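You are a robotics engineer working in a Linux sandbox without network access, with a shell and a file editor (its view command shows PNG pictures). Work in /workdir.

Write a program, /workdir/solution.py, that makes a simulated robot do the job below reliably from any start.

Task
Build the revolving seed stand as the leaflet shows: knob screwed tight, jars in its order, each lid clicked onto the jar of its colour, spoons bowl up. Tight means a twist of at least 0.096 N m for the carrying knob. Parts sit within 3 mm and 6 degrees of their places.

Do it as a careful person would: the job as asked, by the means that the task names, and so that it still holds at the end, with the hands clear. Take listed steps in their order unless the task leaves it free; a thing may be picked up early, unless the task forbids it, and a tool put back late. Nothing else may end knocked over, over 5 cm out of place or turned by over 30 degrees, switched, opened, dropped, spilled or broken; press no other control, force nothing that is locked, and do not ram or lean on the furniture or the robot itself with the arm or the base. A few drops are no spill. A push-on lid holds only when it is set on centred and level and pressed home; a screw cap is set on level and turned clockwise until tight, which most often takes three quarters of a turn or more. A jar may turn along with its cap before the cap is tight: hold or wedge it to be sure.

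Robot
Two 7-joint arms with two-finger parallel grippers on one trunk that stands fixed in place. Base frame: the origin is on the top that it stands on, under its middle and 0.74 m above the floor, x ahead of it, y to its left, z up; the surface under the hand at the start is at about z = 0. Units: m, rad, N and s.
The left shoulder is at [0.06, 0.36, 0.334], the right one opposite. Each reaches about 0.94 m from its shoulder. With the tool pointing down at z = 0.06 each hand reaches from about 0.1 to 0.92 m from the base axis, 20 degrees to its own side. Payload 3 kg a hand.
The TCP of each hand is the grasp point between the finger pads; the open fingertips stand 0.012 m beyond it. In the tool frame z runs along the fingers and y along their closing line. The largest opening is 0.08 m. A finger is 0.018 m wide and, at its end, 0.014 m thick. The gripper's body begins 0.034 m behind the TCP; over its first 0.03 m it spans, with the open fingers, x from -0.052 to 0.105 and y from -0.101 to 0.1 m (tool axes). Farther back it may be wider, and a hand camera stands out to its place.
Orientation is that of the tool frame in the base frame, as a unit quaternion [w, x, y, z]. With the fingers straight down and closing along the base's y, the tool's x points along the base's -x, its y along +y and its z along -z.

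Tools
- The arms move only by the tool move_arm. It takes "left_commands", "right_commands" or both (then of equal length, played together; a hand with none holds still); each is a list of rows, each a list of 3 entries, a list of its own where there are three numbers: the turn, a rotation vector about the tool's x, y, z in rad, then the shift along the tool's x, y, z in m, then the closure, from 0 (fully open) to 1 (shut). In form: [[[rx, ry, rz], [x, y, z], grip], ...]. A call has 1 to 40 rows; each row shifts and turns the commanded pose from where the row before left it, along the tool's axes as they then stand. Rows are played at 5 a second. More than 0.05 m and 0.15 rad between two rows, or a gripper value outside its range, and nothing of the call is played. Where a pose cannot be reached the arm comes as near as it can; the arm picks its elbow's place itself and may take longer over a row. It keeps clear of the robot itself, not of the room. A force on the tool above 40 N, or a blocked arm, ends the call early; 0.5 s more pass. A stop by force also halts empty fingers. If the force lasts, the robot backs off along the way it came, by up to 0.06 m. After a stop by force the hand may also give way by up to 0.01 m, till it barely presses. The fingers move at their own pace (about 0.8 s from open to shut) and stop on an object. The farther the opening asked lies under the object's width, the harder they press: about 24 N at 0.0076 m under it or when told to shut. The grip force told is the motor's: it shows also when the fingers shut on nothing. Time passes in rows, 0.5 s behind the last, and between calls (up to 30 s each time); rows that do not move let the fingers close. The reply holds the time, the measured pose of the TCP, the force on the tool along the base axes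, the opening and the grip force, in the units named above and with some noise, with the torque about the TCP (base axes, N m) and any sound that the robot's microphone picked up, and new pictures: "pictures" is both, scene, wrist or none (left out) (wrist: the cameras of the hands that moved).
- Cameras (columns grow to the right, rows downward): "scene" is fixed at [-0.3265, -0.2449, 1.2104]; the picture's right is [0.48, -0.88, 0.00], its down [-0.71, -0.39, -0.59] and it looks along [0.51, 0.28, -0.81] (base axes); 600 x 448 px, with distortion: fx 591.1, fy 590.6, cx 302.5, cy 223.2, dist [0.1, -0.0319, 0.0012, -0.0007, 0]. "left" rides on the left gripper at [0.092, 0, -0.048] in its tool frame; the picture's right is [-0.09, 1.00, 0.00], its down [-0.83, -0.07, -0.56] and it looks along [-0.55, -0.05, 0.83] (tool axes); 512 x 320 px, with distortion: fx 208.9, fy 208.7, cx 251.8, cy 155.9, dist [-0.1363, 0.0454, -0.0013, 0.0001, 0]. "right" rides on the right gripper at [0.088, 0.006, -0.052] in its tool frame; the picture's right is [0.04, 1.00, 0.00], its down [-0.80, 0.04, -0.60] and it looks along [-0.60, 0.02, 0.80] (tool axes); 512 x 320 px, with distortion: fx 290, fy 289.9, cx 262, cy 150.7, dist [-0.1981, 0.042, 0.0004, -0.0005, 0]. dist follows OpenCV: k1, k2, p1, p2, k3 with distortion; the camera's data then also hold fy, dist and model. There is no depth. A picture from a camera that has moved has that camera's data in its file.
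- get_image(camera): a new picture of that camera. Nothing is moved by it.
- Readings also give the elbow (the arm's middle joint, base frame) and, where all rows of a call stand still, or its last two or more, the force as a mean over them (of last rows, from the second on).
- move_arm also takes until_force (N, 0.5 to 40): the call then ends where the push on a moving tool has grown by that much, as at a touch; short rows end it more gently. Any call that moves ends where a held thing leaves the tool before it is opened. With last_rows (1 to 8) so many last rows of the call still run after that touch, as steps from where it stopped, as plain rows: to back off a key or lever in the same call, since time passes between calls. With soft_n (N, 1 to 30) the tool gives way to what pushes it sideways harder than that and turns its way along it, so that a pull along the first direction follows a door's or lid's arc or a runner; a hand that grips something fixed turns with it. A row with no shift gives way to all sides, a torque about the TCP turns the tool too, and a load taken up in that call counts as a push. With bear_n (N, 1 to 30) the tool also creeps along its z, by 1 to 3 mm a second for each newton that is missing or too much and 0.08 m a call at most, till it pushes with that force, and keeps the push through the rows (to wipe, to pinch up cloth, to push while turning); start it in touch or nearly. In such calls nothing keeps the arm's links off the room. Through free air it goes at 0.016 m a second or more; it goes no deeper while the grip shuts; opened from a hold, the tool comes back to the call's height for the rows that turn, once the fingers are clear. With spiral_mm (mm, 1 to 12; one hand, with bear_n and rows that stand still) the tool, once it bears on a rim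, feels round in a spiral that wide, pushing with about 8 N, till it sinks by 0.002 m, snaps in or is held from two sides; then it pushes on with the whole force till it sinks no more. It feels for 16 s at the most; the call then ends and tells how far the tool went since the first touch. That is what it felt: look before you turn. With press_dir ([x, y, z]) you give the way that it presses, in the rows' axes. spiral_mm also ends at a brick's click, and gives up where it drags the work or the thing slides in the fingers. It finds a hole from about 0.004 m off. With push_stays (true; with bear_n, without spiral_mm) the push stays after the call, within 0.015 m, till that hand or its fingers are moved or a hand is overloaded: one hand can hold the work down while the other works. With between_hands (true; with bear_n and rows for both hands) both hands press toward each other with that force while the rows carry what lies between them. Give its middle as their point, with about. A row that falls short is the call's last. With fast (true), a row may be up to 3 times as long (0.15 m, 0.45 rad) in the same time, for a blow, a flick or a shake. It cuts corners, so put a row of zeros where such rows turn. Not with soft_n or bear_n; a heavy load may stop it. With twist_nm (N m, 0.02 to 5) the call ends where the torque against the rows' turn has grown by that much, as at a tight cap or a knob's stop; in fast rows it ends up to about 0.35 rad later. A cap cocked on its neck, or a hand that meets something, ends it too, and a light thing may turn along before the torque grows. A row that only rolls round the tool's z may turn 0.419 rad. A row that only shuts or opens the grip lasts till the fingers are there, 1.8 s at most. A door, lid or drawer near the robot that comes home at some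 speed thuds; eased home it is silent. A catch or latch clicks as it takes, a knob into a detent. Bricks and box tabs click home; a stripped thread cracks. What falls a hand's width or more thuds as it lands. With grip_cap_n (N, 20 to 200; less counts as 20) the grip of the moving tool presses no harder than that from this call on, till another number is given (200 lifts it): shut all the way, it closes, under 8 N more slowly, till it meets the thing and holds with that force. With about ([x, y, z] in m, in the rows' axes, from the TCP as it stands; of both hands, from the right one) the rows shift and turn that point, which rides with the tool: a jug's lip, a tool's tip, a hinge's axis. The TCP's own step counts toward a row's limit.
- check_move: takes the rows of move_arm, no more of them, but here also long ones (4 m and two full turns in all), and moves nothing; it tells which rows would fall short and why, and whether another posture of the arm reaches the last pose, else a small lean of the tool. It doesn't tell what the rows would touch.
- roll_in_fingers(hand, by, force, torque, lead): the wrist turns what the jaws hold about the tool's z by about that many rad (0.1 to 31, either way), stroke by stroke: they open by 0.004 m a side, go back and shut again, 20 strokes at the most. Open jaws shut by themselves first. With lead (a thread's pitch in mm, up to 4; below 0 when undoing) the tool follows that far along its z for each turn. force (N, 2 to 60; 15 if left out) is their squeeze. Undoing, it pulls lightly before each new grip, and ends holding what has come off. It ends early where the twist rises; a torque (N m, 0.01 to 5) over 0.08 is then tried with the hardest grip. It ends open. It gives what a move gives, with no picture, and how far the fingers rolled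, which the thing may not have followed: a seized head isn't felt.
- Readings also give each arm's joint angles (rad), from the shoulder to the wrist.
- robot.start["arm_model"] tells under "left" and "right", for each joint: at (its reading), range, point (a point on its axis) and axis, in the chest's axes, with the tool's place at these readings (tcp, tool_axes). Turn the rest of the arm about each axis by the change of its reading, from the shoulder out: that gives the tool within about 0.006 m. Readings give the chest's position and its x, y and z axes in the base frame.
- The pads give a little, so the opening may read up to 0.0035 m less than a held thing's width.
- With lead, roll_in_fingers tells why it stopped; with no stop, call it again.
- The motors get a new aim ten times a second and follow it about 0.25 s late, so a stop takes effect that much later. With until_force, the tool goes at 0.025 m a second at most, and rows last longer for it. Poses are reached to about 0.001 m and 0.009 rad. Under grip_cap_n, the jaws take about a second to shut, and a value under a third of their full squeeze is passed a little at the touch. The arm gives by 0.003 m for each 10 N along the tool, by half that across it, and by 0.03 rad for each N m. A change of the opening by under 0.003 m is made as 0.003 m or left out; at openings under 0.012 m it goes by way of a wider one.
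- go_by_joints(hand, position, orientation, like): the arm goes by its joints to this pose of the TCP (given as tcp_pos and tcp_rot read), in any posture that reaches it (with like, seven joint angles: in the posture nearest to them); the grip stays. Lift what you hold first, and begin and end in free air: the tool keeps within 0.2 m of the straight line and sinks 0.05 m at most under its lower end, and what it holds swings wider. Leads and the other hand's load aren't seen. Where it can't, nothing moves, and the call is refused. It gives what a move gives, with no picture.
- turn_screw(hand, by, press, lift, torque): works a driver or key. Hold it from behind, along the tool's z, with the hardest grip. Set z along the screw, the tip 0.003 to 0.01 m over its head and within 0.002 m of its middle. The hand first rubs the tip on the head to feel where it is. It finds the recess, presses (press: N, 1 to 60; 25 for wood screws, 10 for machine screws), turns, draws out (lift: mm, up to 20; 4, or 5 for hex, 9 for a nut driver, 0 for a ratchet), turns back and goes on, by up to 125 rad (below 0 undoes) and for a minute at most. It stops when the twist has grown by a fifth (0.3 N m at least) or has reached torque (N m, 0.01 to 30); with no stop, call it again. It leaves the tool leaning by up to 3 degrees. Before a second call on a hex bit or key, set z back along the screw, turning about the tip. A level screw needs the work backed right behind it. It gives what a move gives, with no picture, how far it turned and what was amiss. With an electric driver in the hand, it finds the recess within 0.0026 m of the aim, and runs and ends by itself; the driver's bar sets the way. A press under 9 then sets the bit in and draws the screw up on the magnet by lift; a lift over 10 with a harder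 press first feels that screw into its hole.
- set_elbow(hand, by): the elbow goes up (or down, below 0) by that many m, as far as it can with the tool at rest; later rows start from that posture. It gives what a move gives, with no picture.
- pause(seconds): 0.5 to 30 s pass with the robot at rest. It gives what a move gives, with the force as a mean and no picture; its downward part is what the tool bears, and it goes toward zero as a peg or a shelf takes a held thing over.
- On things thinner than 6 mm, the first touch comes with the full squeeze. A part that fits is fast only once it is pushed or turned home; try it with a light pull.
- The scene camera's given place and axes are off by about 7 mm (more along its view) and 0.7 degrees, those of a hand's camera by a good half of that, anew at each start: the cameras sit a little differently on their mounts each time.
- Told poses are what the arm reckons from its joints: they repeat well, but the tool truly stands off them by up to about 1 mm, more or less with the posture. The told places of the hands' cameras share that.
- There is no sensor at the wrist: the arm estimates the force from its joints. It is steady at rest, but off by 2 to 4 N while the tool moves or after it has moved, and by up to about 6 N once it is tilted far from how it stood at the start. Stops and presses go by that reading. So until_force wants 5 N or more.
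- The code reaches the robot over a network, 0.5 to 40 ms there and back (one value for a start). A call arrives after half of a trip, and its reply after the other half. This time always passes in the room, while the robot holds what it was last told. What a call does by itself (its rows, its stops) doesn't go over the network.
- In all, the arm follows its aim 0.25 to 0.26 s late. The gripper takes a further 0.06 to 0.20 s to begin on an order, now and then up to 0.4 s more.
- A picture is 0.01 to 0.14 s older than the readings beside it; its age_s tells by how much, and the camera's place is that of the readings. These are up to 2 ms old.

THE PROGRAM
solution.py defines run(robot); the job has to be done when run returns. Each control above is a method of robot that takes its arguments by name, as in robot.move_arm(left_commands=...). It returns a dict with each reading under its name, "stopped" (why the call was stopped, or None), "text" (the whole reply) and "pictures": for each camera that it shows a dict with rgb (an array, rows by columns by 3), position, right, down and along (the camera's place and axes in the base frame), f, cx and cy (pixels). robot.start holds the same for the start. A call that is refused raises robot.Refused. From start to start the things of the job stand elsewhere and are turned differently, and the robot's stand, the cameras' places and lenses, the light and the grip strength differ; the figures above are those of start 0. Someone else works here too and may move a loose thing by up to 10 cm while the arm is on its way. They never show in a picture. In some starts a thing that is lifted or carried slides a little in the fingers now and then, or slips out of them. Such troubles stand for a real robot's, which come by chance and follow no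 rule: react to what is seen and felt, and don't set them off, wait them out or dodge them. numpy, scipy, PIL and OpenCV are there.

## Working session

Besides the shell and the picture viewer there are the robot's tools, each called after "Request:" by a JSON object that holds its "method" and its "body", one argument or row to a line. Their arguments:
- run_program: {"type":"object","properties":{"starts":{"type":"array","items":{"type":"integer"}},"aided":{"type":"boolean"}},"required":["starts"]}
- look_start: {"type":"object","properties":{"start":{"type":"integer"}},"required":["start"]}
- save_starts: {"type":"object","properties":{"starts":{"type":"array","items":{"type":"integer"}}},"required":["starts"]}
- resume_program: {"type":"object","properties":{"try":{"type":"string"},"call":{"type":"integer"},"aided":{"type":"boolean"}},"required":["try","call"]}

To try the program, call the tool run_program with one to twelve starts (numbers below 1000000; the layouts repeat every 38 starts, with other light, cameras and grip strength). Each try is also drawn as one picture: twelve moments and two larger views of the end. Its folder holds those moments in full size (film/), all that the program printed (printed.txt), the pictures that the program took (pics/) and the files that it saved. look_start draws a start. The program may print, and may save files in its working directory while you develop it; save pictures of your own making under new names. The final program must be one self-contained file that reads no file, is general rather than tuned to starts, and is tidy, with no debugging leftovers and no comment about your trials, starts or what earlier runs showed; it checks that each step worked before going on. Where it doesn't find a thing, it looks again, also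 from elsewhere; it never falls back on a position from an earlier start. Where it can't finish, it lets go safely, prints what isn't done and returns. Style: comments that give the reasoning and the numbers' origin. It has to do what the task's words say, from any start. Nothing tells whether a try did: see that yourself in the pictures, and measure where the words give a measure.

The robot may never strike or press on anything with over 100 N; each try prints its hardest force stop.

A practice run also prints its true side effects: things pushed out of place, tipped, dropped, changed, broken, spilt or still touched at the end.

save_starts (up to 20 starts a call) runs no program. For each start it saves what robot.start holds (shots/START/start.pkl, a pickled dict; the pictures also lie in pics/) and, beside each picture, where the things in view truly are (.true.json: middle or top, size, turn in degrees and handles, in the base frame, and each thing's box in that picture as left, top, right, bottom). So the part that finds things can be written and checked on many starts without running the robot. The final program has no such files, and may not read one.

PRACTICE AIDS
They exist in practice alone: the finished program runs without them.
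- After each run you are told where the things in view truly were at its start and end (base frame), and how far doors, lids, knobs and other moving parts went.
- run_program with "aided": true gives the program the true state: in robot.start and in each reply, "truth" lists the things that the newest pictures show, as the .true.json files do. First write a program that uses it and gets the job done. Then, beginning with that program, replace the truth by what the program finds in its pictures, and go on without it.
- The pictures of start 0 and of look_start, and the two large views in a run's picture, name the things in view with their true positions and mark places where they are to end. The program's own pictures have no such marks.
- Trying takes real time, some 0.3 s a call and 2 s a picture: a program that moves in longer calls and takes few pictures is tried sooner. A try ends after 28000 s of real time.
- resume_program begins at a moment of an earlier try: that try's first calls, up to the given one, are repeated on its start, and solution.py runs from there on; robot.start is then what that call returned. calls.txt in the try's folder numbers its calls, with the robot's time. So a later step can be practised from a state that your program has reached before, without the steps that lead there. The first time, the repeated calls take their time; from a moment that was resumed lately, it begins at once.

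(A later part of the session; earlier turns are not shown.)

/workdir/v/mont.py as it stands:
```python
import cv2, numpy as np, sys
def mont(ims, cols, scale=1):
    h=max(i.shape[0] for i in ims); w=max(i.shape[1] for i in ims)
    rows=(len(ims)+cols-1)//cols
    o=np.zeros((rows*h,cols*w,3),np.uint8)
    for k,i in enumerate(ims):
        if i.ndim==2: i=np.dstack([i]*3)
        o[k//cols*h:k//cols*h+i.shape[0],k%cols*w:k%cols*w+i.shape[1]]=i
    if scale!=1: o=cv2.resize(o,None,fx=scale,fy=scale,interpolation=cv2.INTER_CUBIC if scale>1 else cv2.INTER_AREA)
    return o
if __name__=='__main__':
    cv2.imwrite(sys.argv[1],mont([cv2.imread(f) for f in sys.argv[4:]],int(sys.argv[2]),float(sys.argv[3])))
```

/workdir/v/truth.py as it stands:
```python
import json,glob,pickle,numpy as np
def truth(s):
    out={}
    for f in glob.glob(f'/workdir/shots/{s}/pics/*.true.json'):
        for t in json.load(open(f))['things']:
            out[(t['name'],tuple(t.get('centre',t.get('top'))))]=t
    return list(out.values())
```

View /workdir/v/a.png

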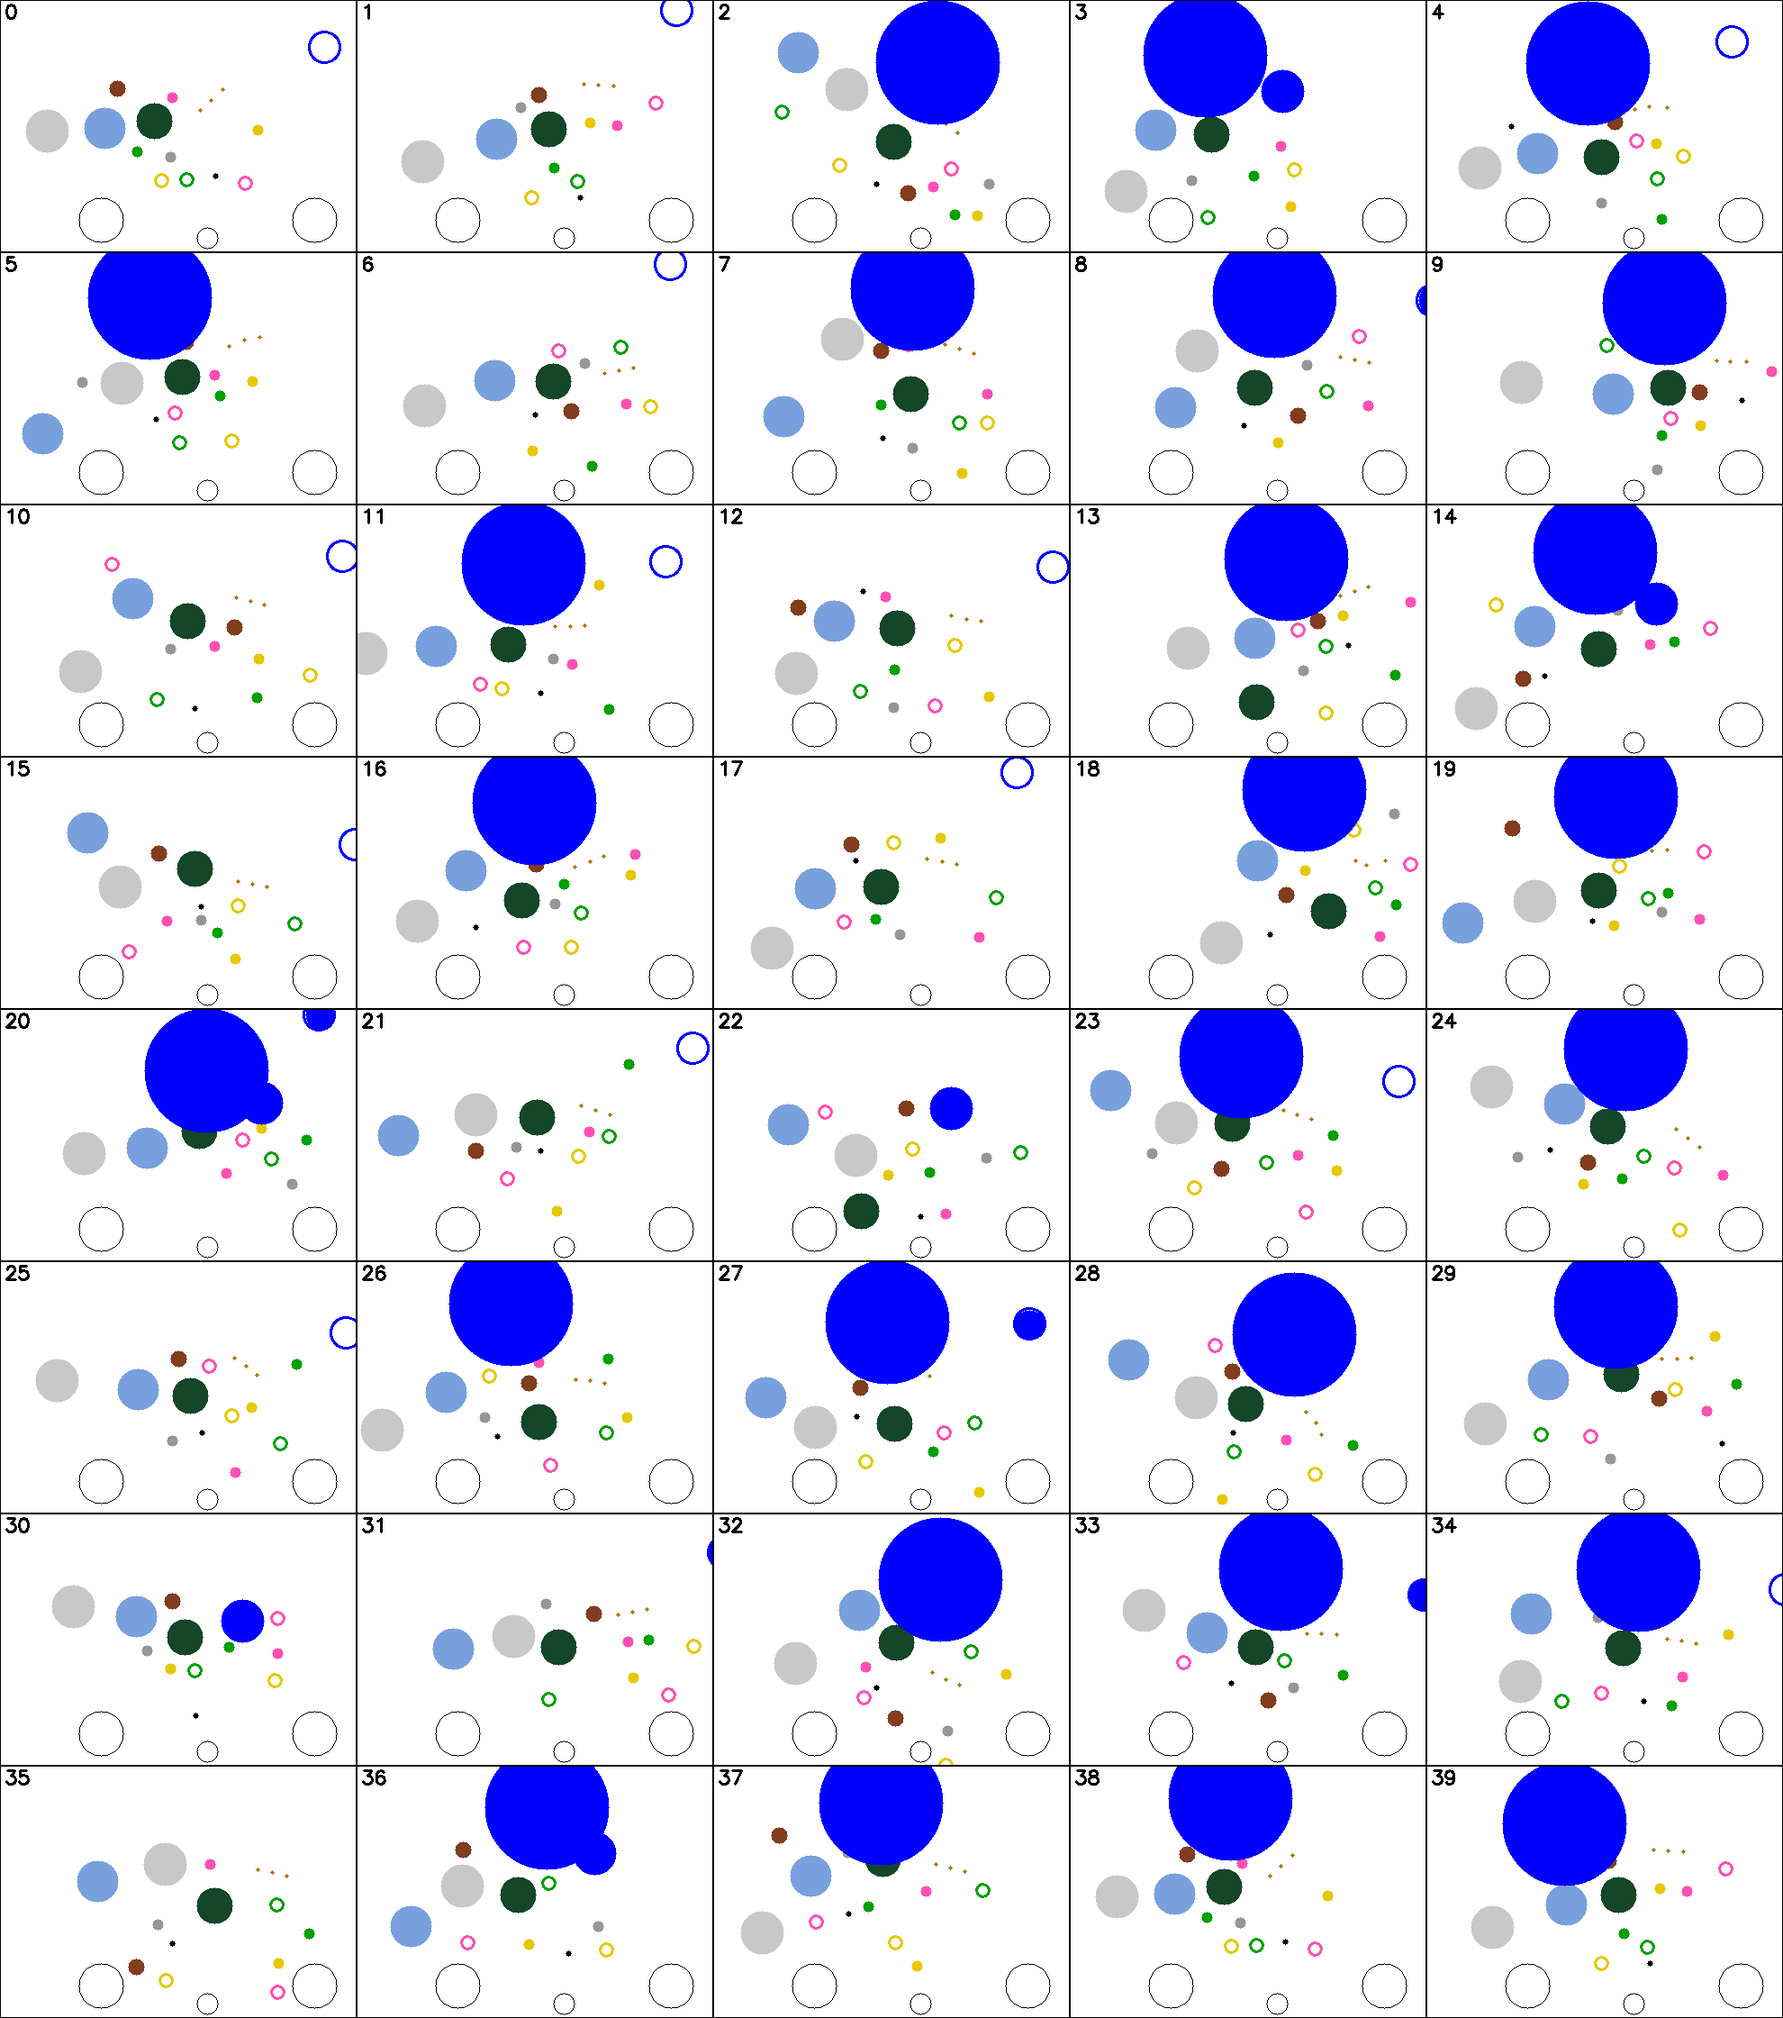

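```bash
cd /workdir; mkdir -p dev; cat > dev/x0.py <<'E'
import numpy as np, cv2, pickle
from scipy.spatial.transform import Rotation as Rot
np.set_printoptions(precision=4,suppress=True,linewidth=160)
def q2R(q): return Rot.from_quat([q[1],q[2],q[3],q[0]]).as_matrix()
def R2q(R):
    q=Rot.from_matrix(R).as_quat(); return [float(q[3]),float(q[0]),float(q[1]),float(q[2])]
DOWN=np.diag([-1.,1,-1])
def Rz(a): return Rot.from_rotvec([0,0,a]).as_matrix()
def Ry(a): return Rot.from_rotvec([0,a,0]).as_matrix()
def Rx(a): return Rot.from_rotvec([a,0,0]).as_matrix()
class B:
    def __init__(s,robot):
        s.r=robot; s.st=robot.start; s.grip={h:1-s.st[h+'_gripper_width']/0.08 for h in('left','right')}; s.log=[]
        s.grip={h:float(np.clip(g,0,1)) if g<0.02 else 1.0 for h,g in s.grip.items()}
    def pose(s,h): return np.array(s.st[h+'_tcp_pos']),q2R(s.st[h+'_tcp_rot'])
    def rows(s,h,p,R,step=0.045,turn=0.14):
        p0,R0=s.pose(h); rv=Rot.from_matrix(R0.T@R).as_rotvec()
        n=int(max(1,np.ceil(np.linalg.norm(p-p0)/step),np.ceil(np.linalg.norm(rv)/turn)))
        return [[(rv/n).tolist(),((R0@Rot.from_rotvec(rv*i/n).as_matrix()).T@(p-p0)/n).tolist(),s.grip[h]] for i in range(n)]
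    def go(s,h,p,R=None,step=0.045,**k):
        if R is None: R=s.pose(h)[1]
        p=np.array(p,float); rows=s.rows(h,p,R,step)
        for i in range(0,len(rows),40):
            s.st=s.r.move_arm(**{h+'_commands':rows[i:i+40]},**k)
        p1,R1=s.pose(h)
        print('go',h,p,'err',(p1-p)*1000,Rot.from_matrix(R.T@R1).as_rotvec(),'t',s.st['clock'],s.st['stopped'],'F',s.st[h+'_contact_force'],'q',s.st[h+'_joint angles'])
        return s.st
    def setgrip(s,h,w,**k):
        s.grip[h]=float(np.clip(1-w/0.08,0,1))
        s.st=s.r.move_arm(**{h+'_commands':[[[0,0,0],[0,0,0],s.grip[h]]]},**k)
        print('grip',h,w,s.st[h+'_gripper_width'],s.st[h+'_gripper_force'],s.st[h+'_contact_force'],s.st['clock'])
    def pic(s,h,tag=''):
        r=s.r.get_image(camera=h); p=dict(r['pictures'][h]); p['tag']=tag; p['hand']=h
        if h!='scene': p['tcp']=s.pose(h)
        p['truth']=r.get('truth'); s.log.append(p); return r
    def save(s): pickle.dump(s.log,open('log.pkl','wb'))
E
cat dev/x0.py > solution.py; cat >> solution.py <<'E'
def run(robot):
    b=B(robot); T={}
    print(robot.start['truth'])
    tr=robot.start['truth']
    if isinstance(tr,dict): tr=sum([v if isinstance(v,list) else v['things'] for v in tr.values()],[])
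    for t in tr: T[t['name']]=t
    first=True
    for h,names in (('left',['jar plate','turning dish','carrying knob','iron stand foot','spacer sleeve','thrust bearing','pink seed jar']),('right',['seed spoon','green jar lid'])):
        p0,R0=b.pose(h)
        for n in names:
            c=np.array(T[n]['centre']); top=T[n]['foot_top_z'][1]
            R=DOWN if h=='right' or c[1]>0.2 else Rz(-0.7)@DOWN
            b.go(h,[c[0],c[1],0.2],R)
            b.go(h,[c[0],c[1],top+0.03]-R[:,0]*0.02,R)
            r=b.pic(h,n)
            if first: print(r.keys(), r['text']); print(b.st['text']); first=False
            b.go(h,[c[0],c[1],0.2],R)
        if h=='left':
            b.go(h,[0.42,0.1,0.3],DOWN@Ry(-0.35)); b.pic(h,'leaf')
            b.go(h,[0.5,0.1,0.28],DOWN@Ry(-0.35)); b.pic(h,'leaf')
            b.go(h,[0.4,0.45,0.35],DOWN)
    b.save()
E
python3 - <<'E'
import sys; sys.path.insert(0,'v')
from truth import *
for t in truth(15): print(t['name'],t['centre'],t['yaw'])
for s in range(40):
    for t in truth(s):
        if t['name']=='leaflet': print(s,t['centre'],t['yaw'],end=' | ')
E
```

```text
iron stand foot [0.424, 0.045, 0.04] -124.0
thrust bearing [0.251, 0.024, 0.0] 23.0
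turning dish [0.362, 0.294, 0.004] -107.0
spacer sleeve [0.295, 0.024, 0.002] -169.0
jar plate [0.544, 0.406, 0.005] 166.0
green seed jar [0.208, -0.033, 0.026] 116.0
yellow seed jar [0.12, -0.092, 0.026] -107.0
pink seed jar [0.248, 0.139, 0.026] 109.0
seed spoon [0.379, -0.101, 0.054] -100.0
seed spoon [0.371, -0.15, 0.054] -100.0
seed spoon [0.362, -0.199, 0.054] -100.0
carrying knob [0.474, 0.166, 0.009] -109.0
green jar lid [0.237, -0.291, 0.001] 54.0
yellow jar lid [0.3, -0.103, 0.001] -45.0
pink jar lid [0.145, 0.264, 0.001] -43.0
steel canister lid [0.506, -0.496, 0.095] -160.0
2 [0.59, -0.056, 0.125] -125.0 | 3 [0.615, 0.244, 0.132] -81.0 | 4 [0.586, 0.157, 0.127] -87.0 | 5 [0.646, 0.194, 0.131] -79.0 | 7 [0.678, 0.029, 0.131] -103.0 | 8 [0.652, 0.011, 0.123] -95.0 | 9 [0.63, -0.101, 0.13] -97.0 | 11 [0.601, 0.138, 0.123] -95.0 | 13 [0.617, -0.03, 0.126] -81.0 | 14 [0.637, 0.131, 0.123] -95.0 | 16 [0.645, 0.102, 0.126] -92.0 | 18 [0.689, -0.089, 0.123] -84.0 | 19 [0.665, 0.061, 0.131] -102.0 | 20 [0.592, 0.004, 0.132] -75.0 | 23 [0.64, 0.122, 0.123] -105.0 | 24 [0.666, 0.028, 0.132] -110.0 | 26 [0.656, 0.181, 0.129] -93.0 | 27 [0.595, 0.114, 0.131] -95.0 | 28 [0.554, -0.055, 0.126] -125.0 | 29 [0.647, 0.062, 0.132] -84.0 | 32 [0.576, -0.066, 0.126] -121.0 | 33 [0.615, -0.012, 0.13] -100.0 | 34 [0.612, -0.013, 0.13] -99.0 | 36 [0.658, 0.058, 0.125] -85.0 | 37 [0.675, 0.134, 0.127] -99.0 | 38 [0.69, 0.159, 0.132] -97.0 | 39 [0.606, 0.235, 0.128] -76.0 | 
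```

Request:
{"method": "run_program", "body": {
  "starts": [15],
  "aided": true
}}

```text
start 15: the program ran to its end; ended at 44 s after 41 calls; force stops 1, the hardest at 76 N; side effects: none; picture: runs/003_start15/film.png
truly, at the start (base frame, m): iron stand foot middle [0.424, 0.045, 0.04], turned -124.0 degrees; thrust bearing middle [0.251, 0.024, 0.0], turned 23.0 degrees; turning dish middle [0.362, 0.294, 0.004], turned -107.0 degrees; spacer sleeve middle [0.295, 0.024, 0.002], turned -169.0 degrees; jar plate middle [0.544, 0.406, 0.005], turned 166.0 degrees; green seed jar middle [0.208, -0.033, 0.026], turned 116.0 degrees; yellow seed jar middle [0.12, -0.092, 0.026], turned -107.0 degrees; pink seed jar middle [0.248, 0.139, 0.026], turned 109.0 degrees; seed spoon middle [0.379, -0.101, 0.054], turned -100.0 degrees; seed spoon middle [0.371, -0.15, 0.054], turned -100.0 degrees; seed spoon middle [0.362, -0.199, 0.054], turned -100.0 degrees; carrying knob middle [0.474, 0.166, 0.009], turned -109.0 degrees; green jar lid middle [0.237, -0.291, 0.001], turned 54.0 degrees; yellow jar lid middle [0.3, -0.103, 0.001], turned -45.0 degrees; pink jar lid middle [0.145, 0.264, 0.001], turned -43.0 degrees; steel canister lid middle [0.506, -0.496, 0.095], turned -160.0 degrees
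truly, at the end (base frame, m): iron stand foot middle [0.424, 0.045, 0.04], turned -124.0 degrees; thrust bearing middle [0.251, 0.024, 0.0], turned 23.0 degrees; turning dish middle [0.362, 0.294, 0.004], turned -107.0 degrees; spacer sleeve middle [0.295, 0.024, 0.002], turned -169.0 degrees; jar plate middle [0.544, 0.406, 0.005], turned 166.0 degrees; green seed jar middle [0.208, -0.033, 0.026], turned 116.0 degrees; yellow seed jar middle [0.12, -0.092, 0.026], turned -107.0 degrees; pink seed jar middle [0.248, 0.139, 0.026], turned 109.0 degrees; seed spoon middle [0.379, -0.101, 0.054], turned -100.0 degrees; seed spoon middle [0.371, -0.15, 0.054], turned -100.0 degrees; seed spoon middle [0.362, -0.199, 0.054], turned -100.0 degrees; carrying knob middle [0.474, 0.166, 0.009], turned -109.0 degrees; green jar lid middle [0.237, -0.291, 0.001], turned 54.0 degrees; yellow jar lid middle [0.3, -0.103, 0.001], turned -45.0 degrees; pink jar lid middle [0.145, 0.264, 0.001], turned -43.0 degrees; spoon block middle [0.369, -0.149, 0.011], turned -100.0 degrees
07 -0.0019  0.0023] t 24.3 None F [-1.0, -0.4, 1.7] q [0.754, -0.272, 0.321, 2.745, 0.136, 0.66, 0.255]
go left [0.2663 0.0111 0.035 ] err [-1.7968  1.7844 33.2   ] [ 0.0116  0.0085 -0.0066] t 26.0 stopped in row 4 (left hand): the force on the tool passed its limit at 76 N (the readings are from after the stop); the commanded pose is now the measured one F [-1.5, 1.4, 8.0] q [0.689, 0.208, 0.3, 2.697, -0.185, 0.255, 0.471]
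go left [0.251 0.024 0.2  ] err [-1.2 -0.3  0.9] [-0.0082  0.0009  0.0004] t 27.1 None F [-1.2, 0.5, -0.7] q [0.693, -0.281, 0.389, 2.74, 0.157, 0.672, 0.246]
go left [0.248 0.139 0.2  ] err [ 0.   0.3 -0.8] [-0.0002 -0.0063  0.0004] t 28.2 None F [-0.2, -0.8, 0.7] q [0.707, -0.623, 0.209, 3.032, 0.182, 0.724, 0.042]
go left [0.2633 0.1261 0.087 ] err [-0.2968 -0.4156  1.4   ] [-0.0068  0.0046  0.0004] t 29.4 None F [-0.4, -1.8, 0.0] q [0.414, -0.066, 0.485, 2.993, 0.119, 0.215, 0.082]
go left [0.248 0.139 0.2  ] err [ 0.5  1.  -0.8] [ 0.0038 -0.0014  0.0023] t 30.5 None F [-1.1, 0.4, -0.7] q [0.576, -0.641, 0.37, 3.023, 0.328, 0.749, -0.068]
go left [0.42 0.1  0.3 ] err [ 0.1  1.3 -0.1] [-0.001   0.0062 -0.0059] t 32.2 None F [-1.7, -0.9, -0.7] q [0.072, -0.471, 0.616, 2.658, 0.096, 0.606, 0.607]
go left [0.5  0.1  0.28] err [-0.9 -0.3  0.6] [-0.0023 -0.0079 -0.0016] t 33.9 None F [-0.4, -0.6, -1.8] q [-0.131, -0.204, 0.696, 2.498, -0.131, 0.504, 0.681]
go left [0.4  0.45 0.35] err [0.5 0.4 0.4] [0.    0.006 0.002] t 36.5 None F [-1.3, -0.2, -0.3] q [-0.206, -0.628, -0.047, 2.616, -0.031, 1.159, -0.232]
go right [ 0.362 -0.199  0.2  ] err [ 0.1 -1.2  0.1] [ 0.002 -0.002  0.   ] t 38.4 None F [-0.1, -0.9, -0.9] q [0.264, -0.419, 0.255, 2.876, 0.162, 0.677, 0.372]
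go right [ 0.382 -0.199  0.135] err [-0.6  1.5  0.2] [0.    0.002 0.   ] t 39.3 None F [-1.1, -0.9, 1.0] q [0.209, -0.14, 0.281, 2.85, 0.094, 0.429, 0.401]
go right [ 0.362 -0.199  0.2  ] err [ 0.3 -0.8  0.4] [-0.002 -0.002  0.   ] t 40.2 None F [0.0, -0.7, -0.5] q [0.262, -0.419, 0.26, 2.878, 0.168, 0.675, 0.368]
go right [ 0.237 -0.291  0.2  ] err [45.2 32.5  0.5] [0. 0. 0.] t 42.5 None F [-1.7, -0.8, 0.2] q [-0.562, -1.721, 1.246, 3.035, 1.264, 1.754, -0.457]
go right [ 0.257 -0.291  0.037] err [ 26.1  32.7 159.4] [0.002 0.008 0.   ] t 43.2 None F [-1.0, 0.1, 0.8] q [-0.569, -1.716, 1.265, 3.03, 1.278, 1.754, -0.461]
go right [ 0.237 -0.291  0.2  ] err [45.5 31.5 -2.7] [0.002 0.008 0.   ] t 44.0 None F [-0.2, -0.2, 0.5] q [-0.569, -1.716, 1.258, 3.032, 1.271, 1.756, -0.464]
```

```bash
cd /workdir; ls runs/003_start15 runs/003_start15/pics; sed -n 4,45p runs/003_start15/printed.txt | cut -c1-260; python3 - <<'E'
import pickle,cv2,sys
sys.path.insert(0,'v')
from mont import mont
L=pickle.load(open('runs/003_start15/log.pkl','rb'))
ims=[p['rgb'][::-1,::-1,::-1] for p in L]
cv2.imwrite('v/a.png',mont([ims[i] for i in (0,1,2,3,4,5,6,9,10)],3,1.25))
cv2.imwrite('v/b.png',mont([ims[8]],1,3))
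E
```

```text
runs/003_start15:
calls.txt
film
film.png
log.pkl
pics
printed.txt
solution.py

runs/003_start15/pics:
000_left.json
000_left.png
000_right.json
000_right.png
000_scene.json
000_scene.png
003_left.json
003_left.png
008_left.json
008_left.png
013_left.json
013_left.png
018_left.json
018_left.png
022_left.json
022_left.png
027_left.json
027_left.png
032_left.json
032_left.png
035_left.json
035_left.png
037_left.json
037_left.png
042_right.json
042_right.png
047_right.json
047_right.png
dict_keys(['stopped', 'text', 'taken', 'truth', 'pictures']) taken
clock: 4.2
left_tcp_pos: [0.5641, 0.4063, 0.0446]
left_tcp_rot: [0.001, -0.003, 1.0, 0.0]
left_contact_force: [0.9, -0.9, 2.4]
left_ft_torque: [0.05, 0.0, -0.03]
left_gripper_width: 0.0799
left_gripper_force: 0.0
left_joint angles: [0.045, 0.445, -0.117, 2.351, 0.148, 0.351, -0.194]
left_elbow: [0.2701, 0.3598, 0.584]
right_tcp_pos: [0.5564, -0.3445, 0.3022]
right_tcp_rot: [0.0, 0.0, 1.0, 0.0]
right_contact_force: [-0.4, -0.3, -0.2]
right_ft_torque: [-0.02, -0.04, 0.04]
right_gripper_width: 0.0799
right_gripper_force: 0.0
right_joint angles: [0.031, -0.117, 0.0, 2.286, 0.0, 0.972, 0.031]
right_elbow: [0.105, -0.359, 0.6579]
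left joints allow a turn about the tool's z of: [4.363, -2.967]
chest position: [-0.0001, -0.0001, 0.334]
chest axes: [[1.0, 0.0, 0.0], [0.0, 1.0, 0.0], [0.0, 0.0, 1.0]]
go left [0.544 0.406 0.2  ] err [-0.1  0.6  0.2] [-0.006  0.004  0.004] t 6.3 None F [-1.1, -0.7, -0.1] q [0.094, 0.019, -0.188, 2.424, -0.005, 0.7, -0.094]
go left [0.362 0.294 0.2  ] err [0.3 0.6 0. ] [0.002 0.    0.002] t 8.0 None F [-1.0, -1.9, 0.3] q [0.215, -0.529, -0.002, 2.974, 0.002, 0.696, 0.209]
go left [0.382 0.294 0.043] err [ 0.6 -1.4  0.8] [ 0.     0.002 -0.008] t 9.3 None F [-1.5, -0.1, 1.1] q [0.216, 0.182, -0.003, 2.904, 0.03, 0.058, 0.192]
go left [0.362 0.294 0.2  ] err [-1.4  0.6 -0.7] [ 0.002 -0.004  0.   ] t 10.6 None F [-0.4, 0.9, 0.0] q [0.229, -0.538, -0.017, 2.983, -0.012, 0.691, 0.222]
go left [0.474 0.166 0.2  ] err [-0.3  0.3  0.7] [ 0.0038 -0.0014  0.0068] t 13.1 None F [-0.8, 0.1, 0.7] q [0.429, -0.061, 0.007, 2.524, 0.005, 0.677, -0.274]
go left [0.4893 0.1531 0.056 ] err [ 0.6032  0.2844 -0.6   ] [-0.0012  0.0026 -0.0021] t 14.4 None F [-0.4, 0.0, 1.0] q [0.436, 0.363, 0.01, 2.456, -0.019, 0.325, -0.234]
go left [0.474 0.166 0.2  ] err [ 0.1 -0.2 -0.2] [-0.0019  0.0007 -0.0021] t 16.5 None F [-2.7, -2.4, 0.0] q [0.415, -0.058, 0.024, 2.52, -0.002, 0.679, -0.258]
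go left [0.424 0.045 0.2  ] err [-0.5 -0.4 -0.2] [-0.0038  0.0014 -0.0021] t 17.8 None F [-0.6, 0.3, 2.0] q [0.541, 0.007, 0.175, 2.442, -0.005, 0.695, 0.023]
go left [0.4393 0.0321 0.116 ] err [ 0.1032 -0.5156  0.4   ] [ 0.0038 -0.0014  0.0042] t 18.7 None F [-0.4, -0.6, 1.2] q [0.602, 0.246, 0.106, 2.396, -0.047, 0.499, 0.038]
go left [0.424 0.045 0.2  ] err [-0.1  0.8 -0.9] [ 0.0031 -0.0033 -0.004 ] t 19.6 None F [-1.4, -0.4, -0.2] q [0.586, 0.005, 0.126, 2.447, 0.003, 0.688, 0.012]
go left [0.295 0.024 0.2  ] err [-0.4  0.5  0.4] [-0.0044 -0.0005  0.0023] t 20.7 None F [-1.0, -0.5, 0.2] q [0.705, -0.197, 0.265, 2.672, 0.077, 0.665, 0.202]
go left [0.3103 0.0111 0.04  ] err [-0.4968 -0.2156 -0.2   ] [ 0.0007  0.0019 -0.0021] t 22.2 None F [-0.8, 0.9, 1.7] q [0.731, 0.342, 0.166, 2.594, -0.255, 0.22, 0.438]
go left [0.295 0.024 0.2  ] err [ 0.4 -0.4  0.7] [ 0.0005 -0.0044  0.0049] t 23.6 None F [-2.0, -0.3, -0.8] q [0.641, -0.201, 0.333, 2.67, 0.105, 0.66, 0.18]
go left [0.251 0.024 0.2  ] err [-0.4  0.5 -0.6] [-0.0007 -0.0019  0.0023] t 24.3 None F [-1.0, -0.4, 1.7] q [0.754, -0.272, 0.321, 2.745, 0.136, 0.66, 0.255]
go left [0.2663 0.0111 0.035 ] err [-1.7968  1.7844 33.2   ] [ 0.0116  0.0085 -0.0066] t 26.0 stopped in row 4 (left hand): the force on the tool passed its limit at 76 N (the readings are from after the stop); the commanded pose is now the measured one F [-1.
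go left [0.251 0.024 0.2  ] err [-1.2 -0.3  0.9] [-0.0082  0.0009  0.0004] t 27.1 None F [-1.2, 0.5, -0.7] q [0.693, -0.281, 0.389, 2.74, 0.157, 0.672, 0.246]
go left [0.248 0.139 0.2  ] err [ 0.   0.3 -0.8] [-0.0002 -0.0063  0.0004] t 28.2 None F [-0.2, -0.8, 0.7] q [0.707, -0.623, 0.209, 3.032, 0.182, 0.724, 0.042]
go left [0.2633 0.1261 0.087 ] err [-0.2968 -0.4156  1.4   ] [-0.0068  0.0046  0.0004] t 29.4 None F [-0.4, -1.8, 0.0] q [0.414, -0.066, 0.485, 2.993, 0.119, 0.215, 0.082]
go left [0.248 0.139 0.2  ] err [ 0.5  1.  -0.8] [ 0.0038 -0.0014  0.0023] t 30.5 None F [-1.1, 0.4, -0.7] q [0.576, -0.641, 0.37, 3.023, 0.328, 0.749, -0.068]
go left [0.42 0.1  0.3 ] err [ 0.1  1.3 -0.1] [-0.001   0.0062 -0.0059] t 32.2 None F [-1.7, -0.9, -0.7] q [0.072, -0.471, 0.616, 2.658, 0.096, 0.606, 0.607]
go left [0.5  0.1  0.28] err [-0.9 -0.3  0.6] [-0.0023 -0.0079 -0.0016] t 33.9 None F [-0.4, -0.6, -1.8] q [-0.131, -0.204, 0.696, 2.498, -0.131, 0.504, 0.681]
```

View /workdir/v/a.png

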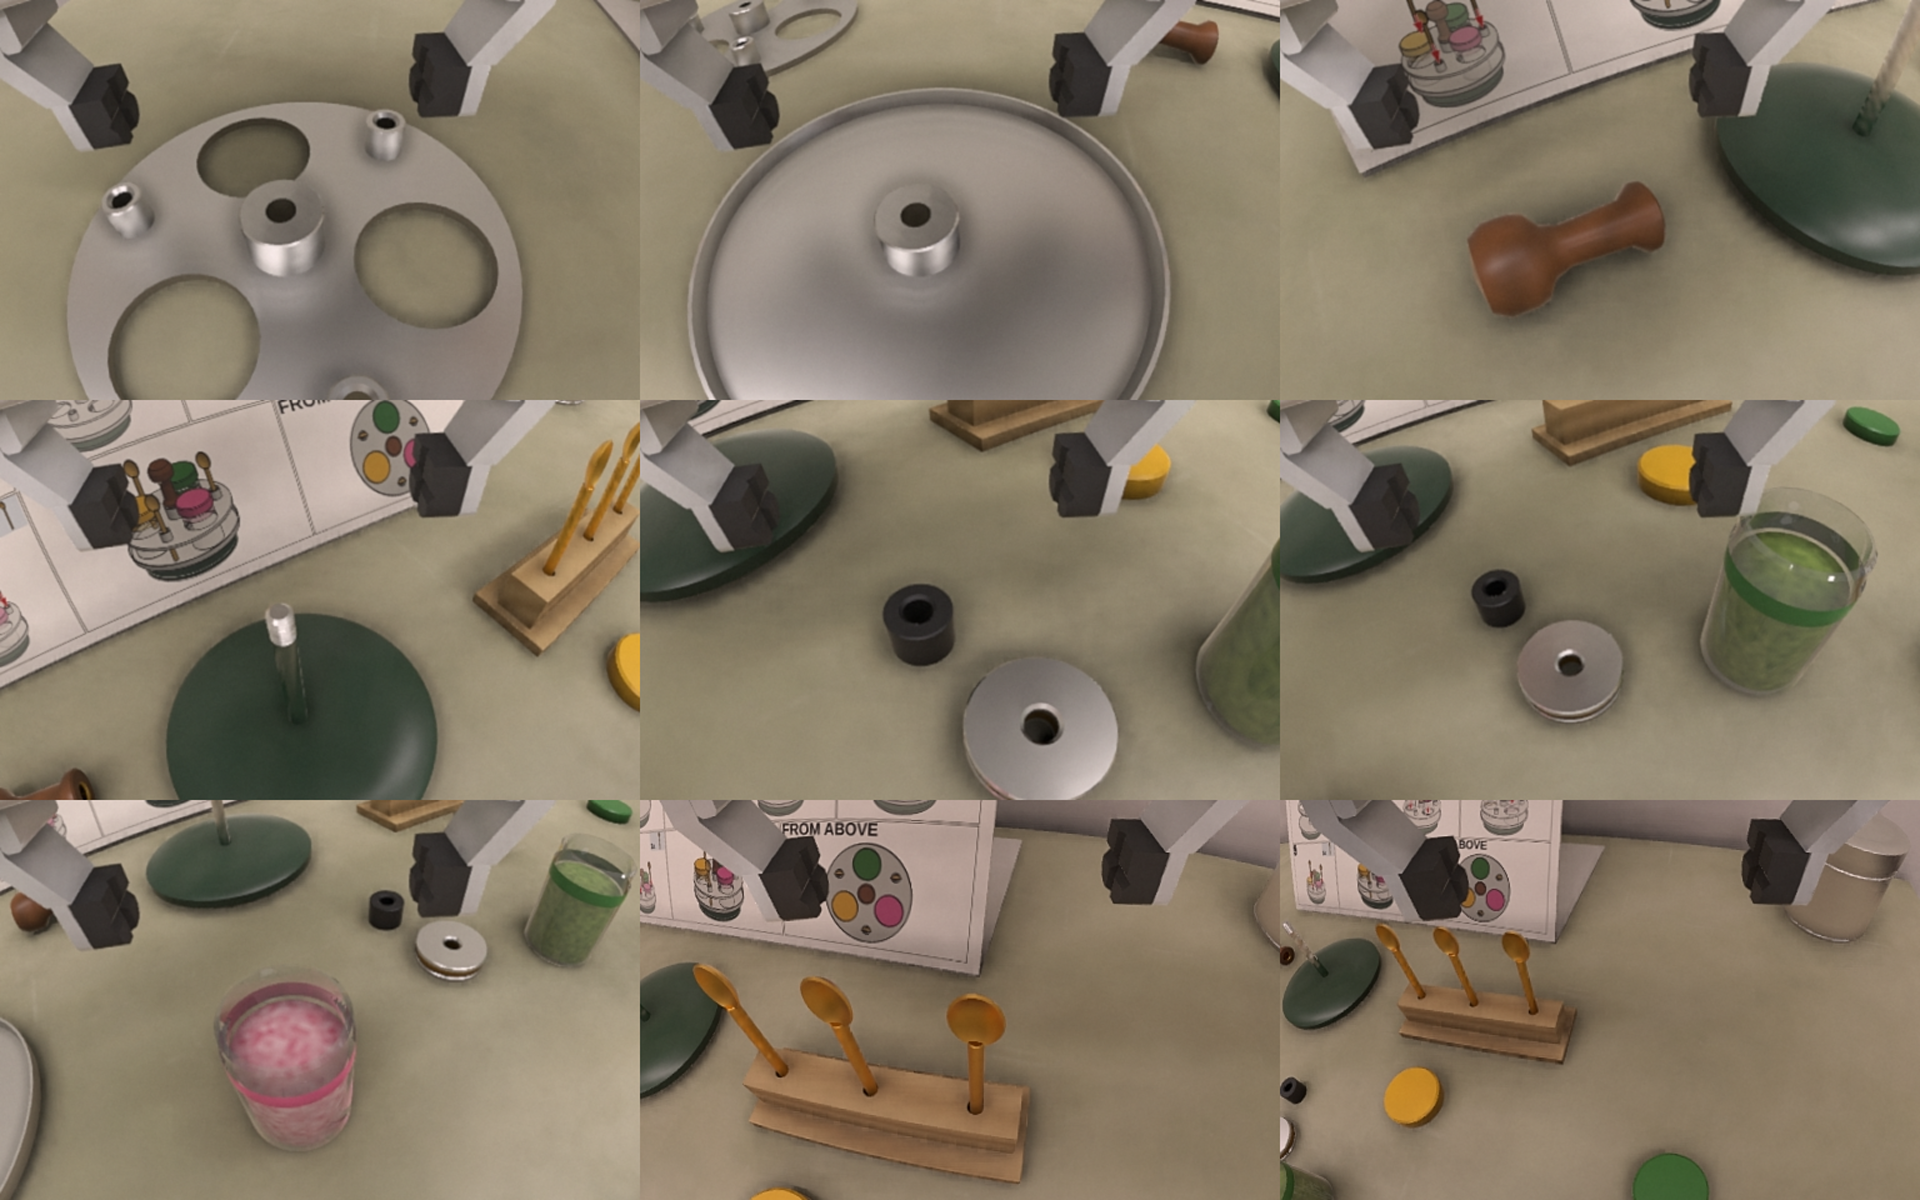

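View /workdir/v/b.png

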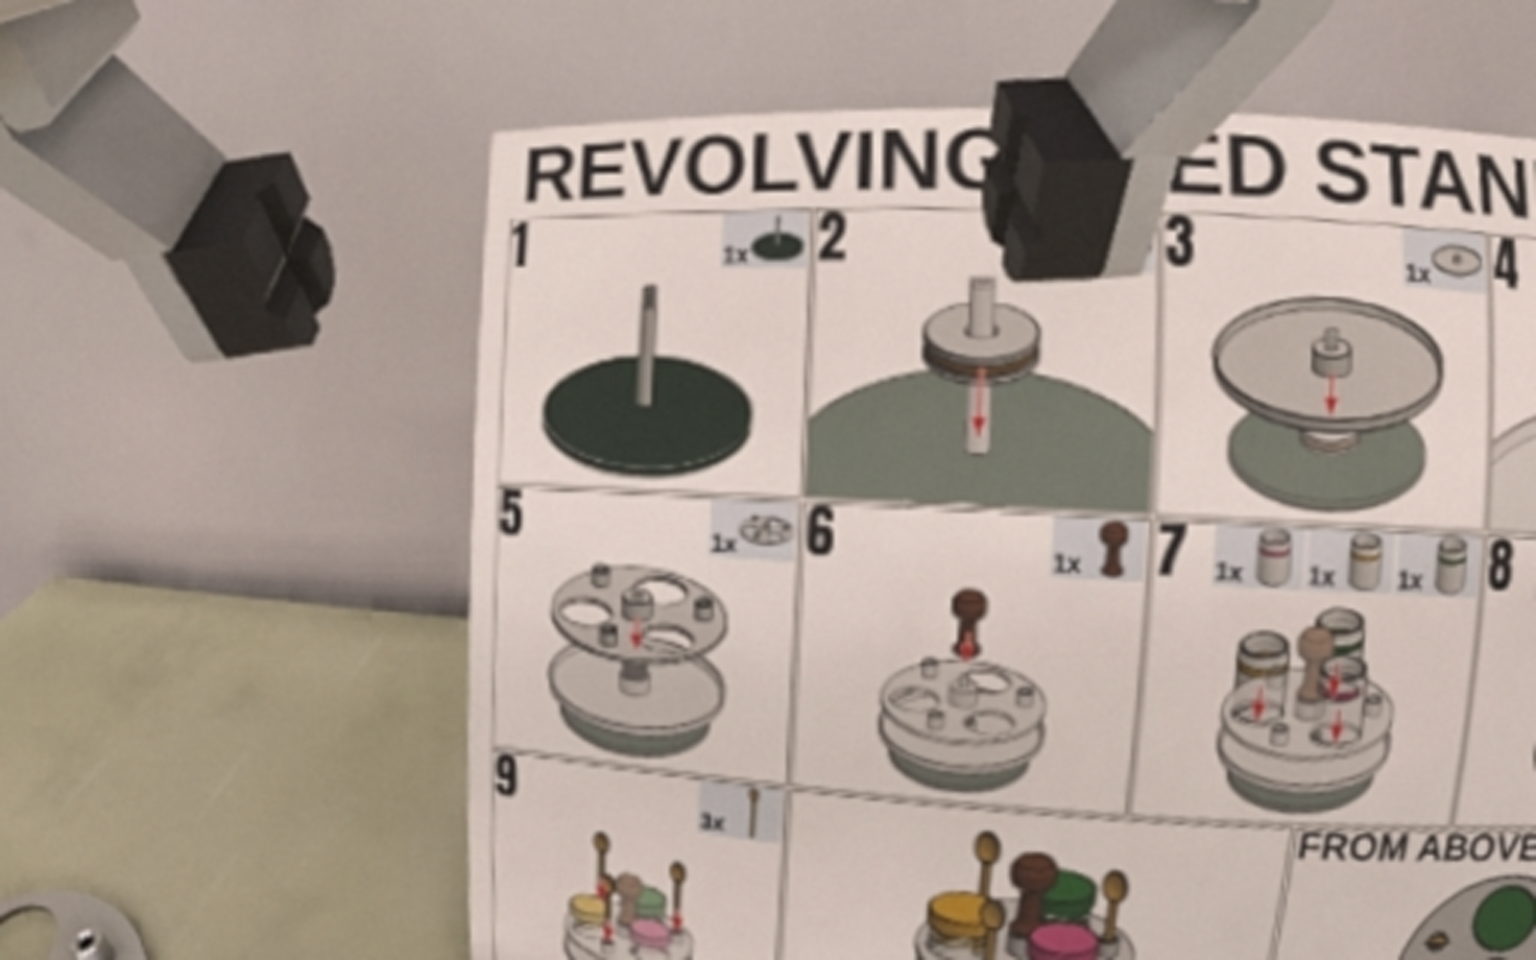

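```bash
cd /workdir; sed -i "s/^        print('go',/        LOG('go',/; s/^        print('grip',/        LOG('grip',/" dev/x0.py; cat >> dev/x0.py <<'E'
def LOG(*a):
    with open('log.txt','a') as f: print(*a,file=f)
E
cat dev/x0.py > solution.py; cat >> solution.py <<'E'
def run(robot):
    b=B(robot); T={}
    tr=robot.start['truth']
    if isinstance(tr,dict): tr=sum([v if isinstance(v,list) else v['things'] for v in tr.values()],[])
    for t in tr: T[t['name']]=t
    h='left'
    b.go('right',[0.45,-0.2,0.30],Rz(0)@DOWN)
    # look at the right hand from its side
    b.go(h,[0.45,0.1,0.40],Rz(-1.57)@DOWN); b.go(h,[0.42,0.03,0.42],Rz(-1.57)@DOWN@Ry(-0.9)); b.pic(h,'hand')
    b.go('right',[0.45,-0.2,0.30],Rz(1.57)@DOWN); b.pic(h,'hand')
    b.go('right',[0.45,-0.2,0.37],Rz(0.8)@DOWN); b.pic(h,'hand')
    b.go(h,[0.45,0.1,0.35],Rz(-1.57)@DOWN)
    b.go('right',[0.3,-0.65,0.35],Rz(-0.8)@DOWN)
    for n,zs,yaws in (('jar plate',(0.045,0.14),(1.4,0,-1.4,-2.8)),('turning dish',(0.05,0.14),(1.2,0,-1.4,-2.8)),('carrying knob',(0.08,),(0.8,0,-0.9,-1.9)),('iron stand foot',(0.11,0.2),(0.8,-0.4,-1.6,-2.8)),
        ('thrust bearing',(0.085,),(0.5,-0.7,-1.9,-3.1)),('pink seed jar',(0.085,),(0.3,-1.2,-2.7)),('yellow jar lid',(0.13,),(0,-1.2,-2.4))):
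        c=np.array(T[n]['centre']); 
        b.go(h,[c[0],c[1],0.17],Rz(yaws[0])@DOWN) if abs(np.arctan2(-b.pose(h)[1][1,0],-b.pose(h)[1][0,0])-yaws[0])<3 else (b.go(h,b.pose(h)[0],Rz(-1)@DOWN),b.go(h,[c[0],c[1],0.17],Rz(yaws[0])@DOWN))
        for k,z in enumerate(zs):
            for y in (yaws if k==0 else yaws[::-1]):
                b.go(h,[c[0],c[1],z],Rz(y)@DOWN,step=0.03); b.st=robot.pause(seconds=0.5); b.pic(h,n)
        b.go(h,[c[0],c[1],0.17])
        if n=='turning dish':
            for R in (DOWN@Ry(0.6),DOWN@Ry(-0.4),DOWN@Rx(0.5),DOWN@Rx(-0.5)):
                b.go(h,[c[0]+0.08,c[1]+0.05,0.15],R); b.st=robot.pause(seconds=0.5); b.pic(h,'tilt')
            b.go(h,[c[0],c[1],0.17],DOWN)
    b.go(h,[0.3,-0.1,0.17],Rz(-1.2)@DOWN)
    for y in (-1.7,-0.9,-0.17):
        b.go(h,[0.379,-0.101,0.135],Rz(y)@DOWN@Ry(-0.3)); b.st=robot.pause(seconds=0.5); b.pic(h,'spoon')
    b.save()
E
```

```text
(no output)
```

Request:
{"method": "run_program", "body": {
  "starts": [15],
  "aided": true
}}

```text
start 15: the program ran to its end; ended at 194 s after 162 calls; force stops 0; side effects: none; picture: runs/004_start15/film.png
truly, at the start (base frame, m): iron stand foot middle [0.424, 0.045, 0.04], turned -124.0 degrees; thrust bearing middle [0.251, 0.024, 0.0], turned 23.0 degrees; turning dish middle [0.362, 0.294, 0.004], turned -107.0 degrees; spacer sleeve middle [0.295, 0.024, 0.002], turned -169.0 degrees; jar plate middle [0.544, 0.406, 0.005], turned 166.0 degrees; green seed jar middle [0.208, -0.033, 0.026], turned 116.0 degrees; yellow seed jar middle [0.12, -0.092, 0.026], turned -107.0 degrees; pink seed jar middle [0.248, 0.139, 0.026], turned 109.0 degrees; seed spoon middle [0.379, -0.101, 0.054], turned -100.0 degrees; seed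 spoon middle [0.371, -0.15, 0.054], turned -100.0 degrees; seed spoon middle [0.362, -0.199, 0.054], turned -100.0 degrees; carrying knob middle [0.474, 0.166, 0.009], turned -109.0 degrees; green jar lid middle [0.237, -0.291, 0.001], turned 54.0 degrees; yellow jar lid middle [0.3, -0.103, 0.001], turned -45.0 degrees; pink jar lid middle [0.145, 0.264, 0.001], turned -43.0 degrees; steel canister lid middle [0.506, -0.496, 0.095], turned -160.0 degrees
truly, at the end (base frame, m): iron stand foot middle [0.36, 0.078, 0.04], turned -123.0 degrees; thrust bearing middle [0.251, 0.024, 0.0], turned 23.0 degrees; turning dish middle [0.362, 0.294, 0.004], turned -107.0 degrees; spacer sleeve middle [0.295, 0.024, 0.002], turned -169.0 degrees; jar plate middle [0.544, 0.406, 0.005], turned 166.0 degrees; green seed jar middle [0.208, -0.033, 0.026], turned 116.0 degrees; yellow seed jar middle [0.12, -0.092, 0.026], turned -107.0 degrees; pink seed jar middle [0.248, 0.139, 0.026], turned 109.0 degrees; seed spoon middle [0.379, -0.101, 0.054], turned -100.0 degrees; seed spoon middle [0.371, -0.15, 0.054], turned -100.0 degrees; seed spoon middle [0.362, -0.199, 0.054], turned -100.0 degrees; carrying knob middle [0.474, 0.166, 0.009], turned -109.0 degrees; green jar lid middle [0.237, -0.291, 0.001], turned 54.0 degrees; yellow jar lid middle [0.3, -0.103, 0.001], turned -45.0 degrees; pink jar lid middle [0.145, 0.264, 0.001], turned -43.0 degrees; spoon block middle [0.369, -0.149, 0.011], turned -100.0 degrees
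```

```bash
cd /workdir; R=$(ls -d runs/* | tail -1); grep -v None $R/log.txt | cut -c1-250; python3 - <<E
import pickle,cv2,sys
sys.path.insert(0,'v')
from mont import mont
L=pickle.load(open('$R/log.pkl','rb'))
print([(i,p['tag']) for i,p in enumerate(L)])
ims=[p['rgb'][::-1,::-1,::-1] for p in L]
cv2.imwrite('v/a.png',mont(ims[:3]+ims[-3:],3,1.2))
E
```

```text
[(0, 'hand'), (1, 'hand'), (2, 'hand'), (3, 'jar plate'), (4, 'jar plate'), (5, 'jar plate'), (6, 'jar plate'), (7, 'jar plate'), (8, 'jar plate'), (9, 'jar plate'), (10, 'jar plate'), (11, 'turning dish'), (12, 'turning dish'), (13, 'turning dish'), (14, 'turning dish'), (15, 'turning dish'), (16, 'turning dish'), (17, 'turning dish'), (18, 'turning dish'), (19, 'tilt'), (20, 'tilt'), (21, 'tilt'), (22, 'tilt'), (23, 'carrying knob'), (24, 'carrying knob'), (25, 'carrying knob'), (26, 'carrying knob'), (27, 'iron stand foot'), (28, 'iron stand foot'), (29, 'iron stand foot'), (30, 'iron stand foot'), (31, 'iron stand foot'), (32, 'iron stand foot'), (33, 'iron stand foot'), (34, 'iron stand foot'), (35, 'thrust bearing'), (36, 'thrust bearing'), (37, 'thrust bearing'), (38, 'thrust bearing'), (39, 'pink seed jar'), (40, 'pink seed jar'), (41, 'pink seed jar'), (42, 'yellow jar lid'), (43, 'yellow jar lid'), (44, 'yellow jar lid'), (45, 'spoon'), (46, 'spoon'), (47, 'spoon')]
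```

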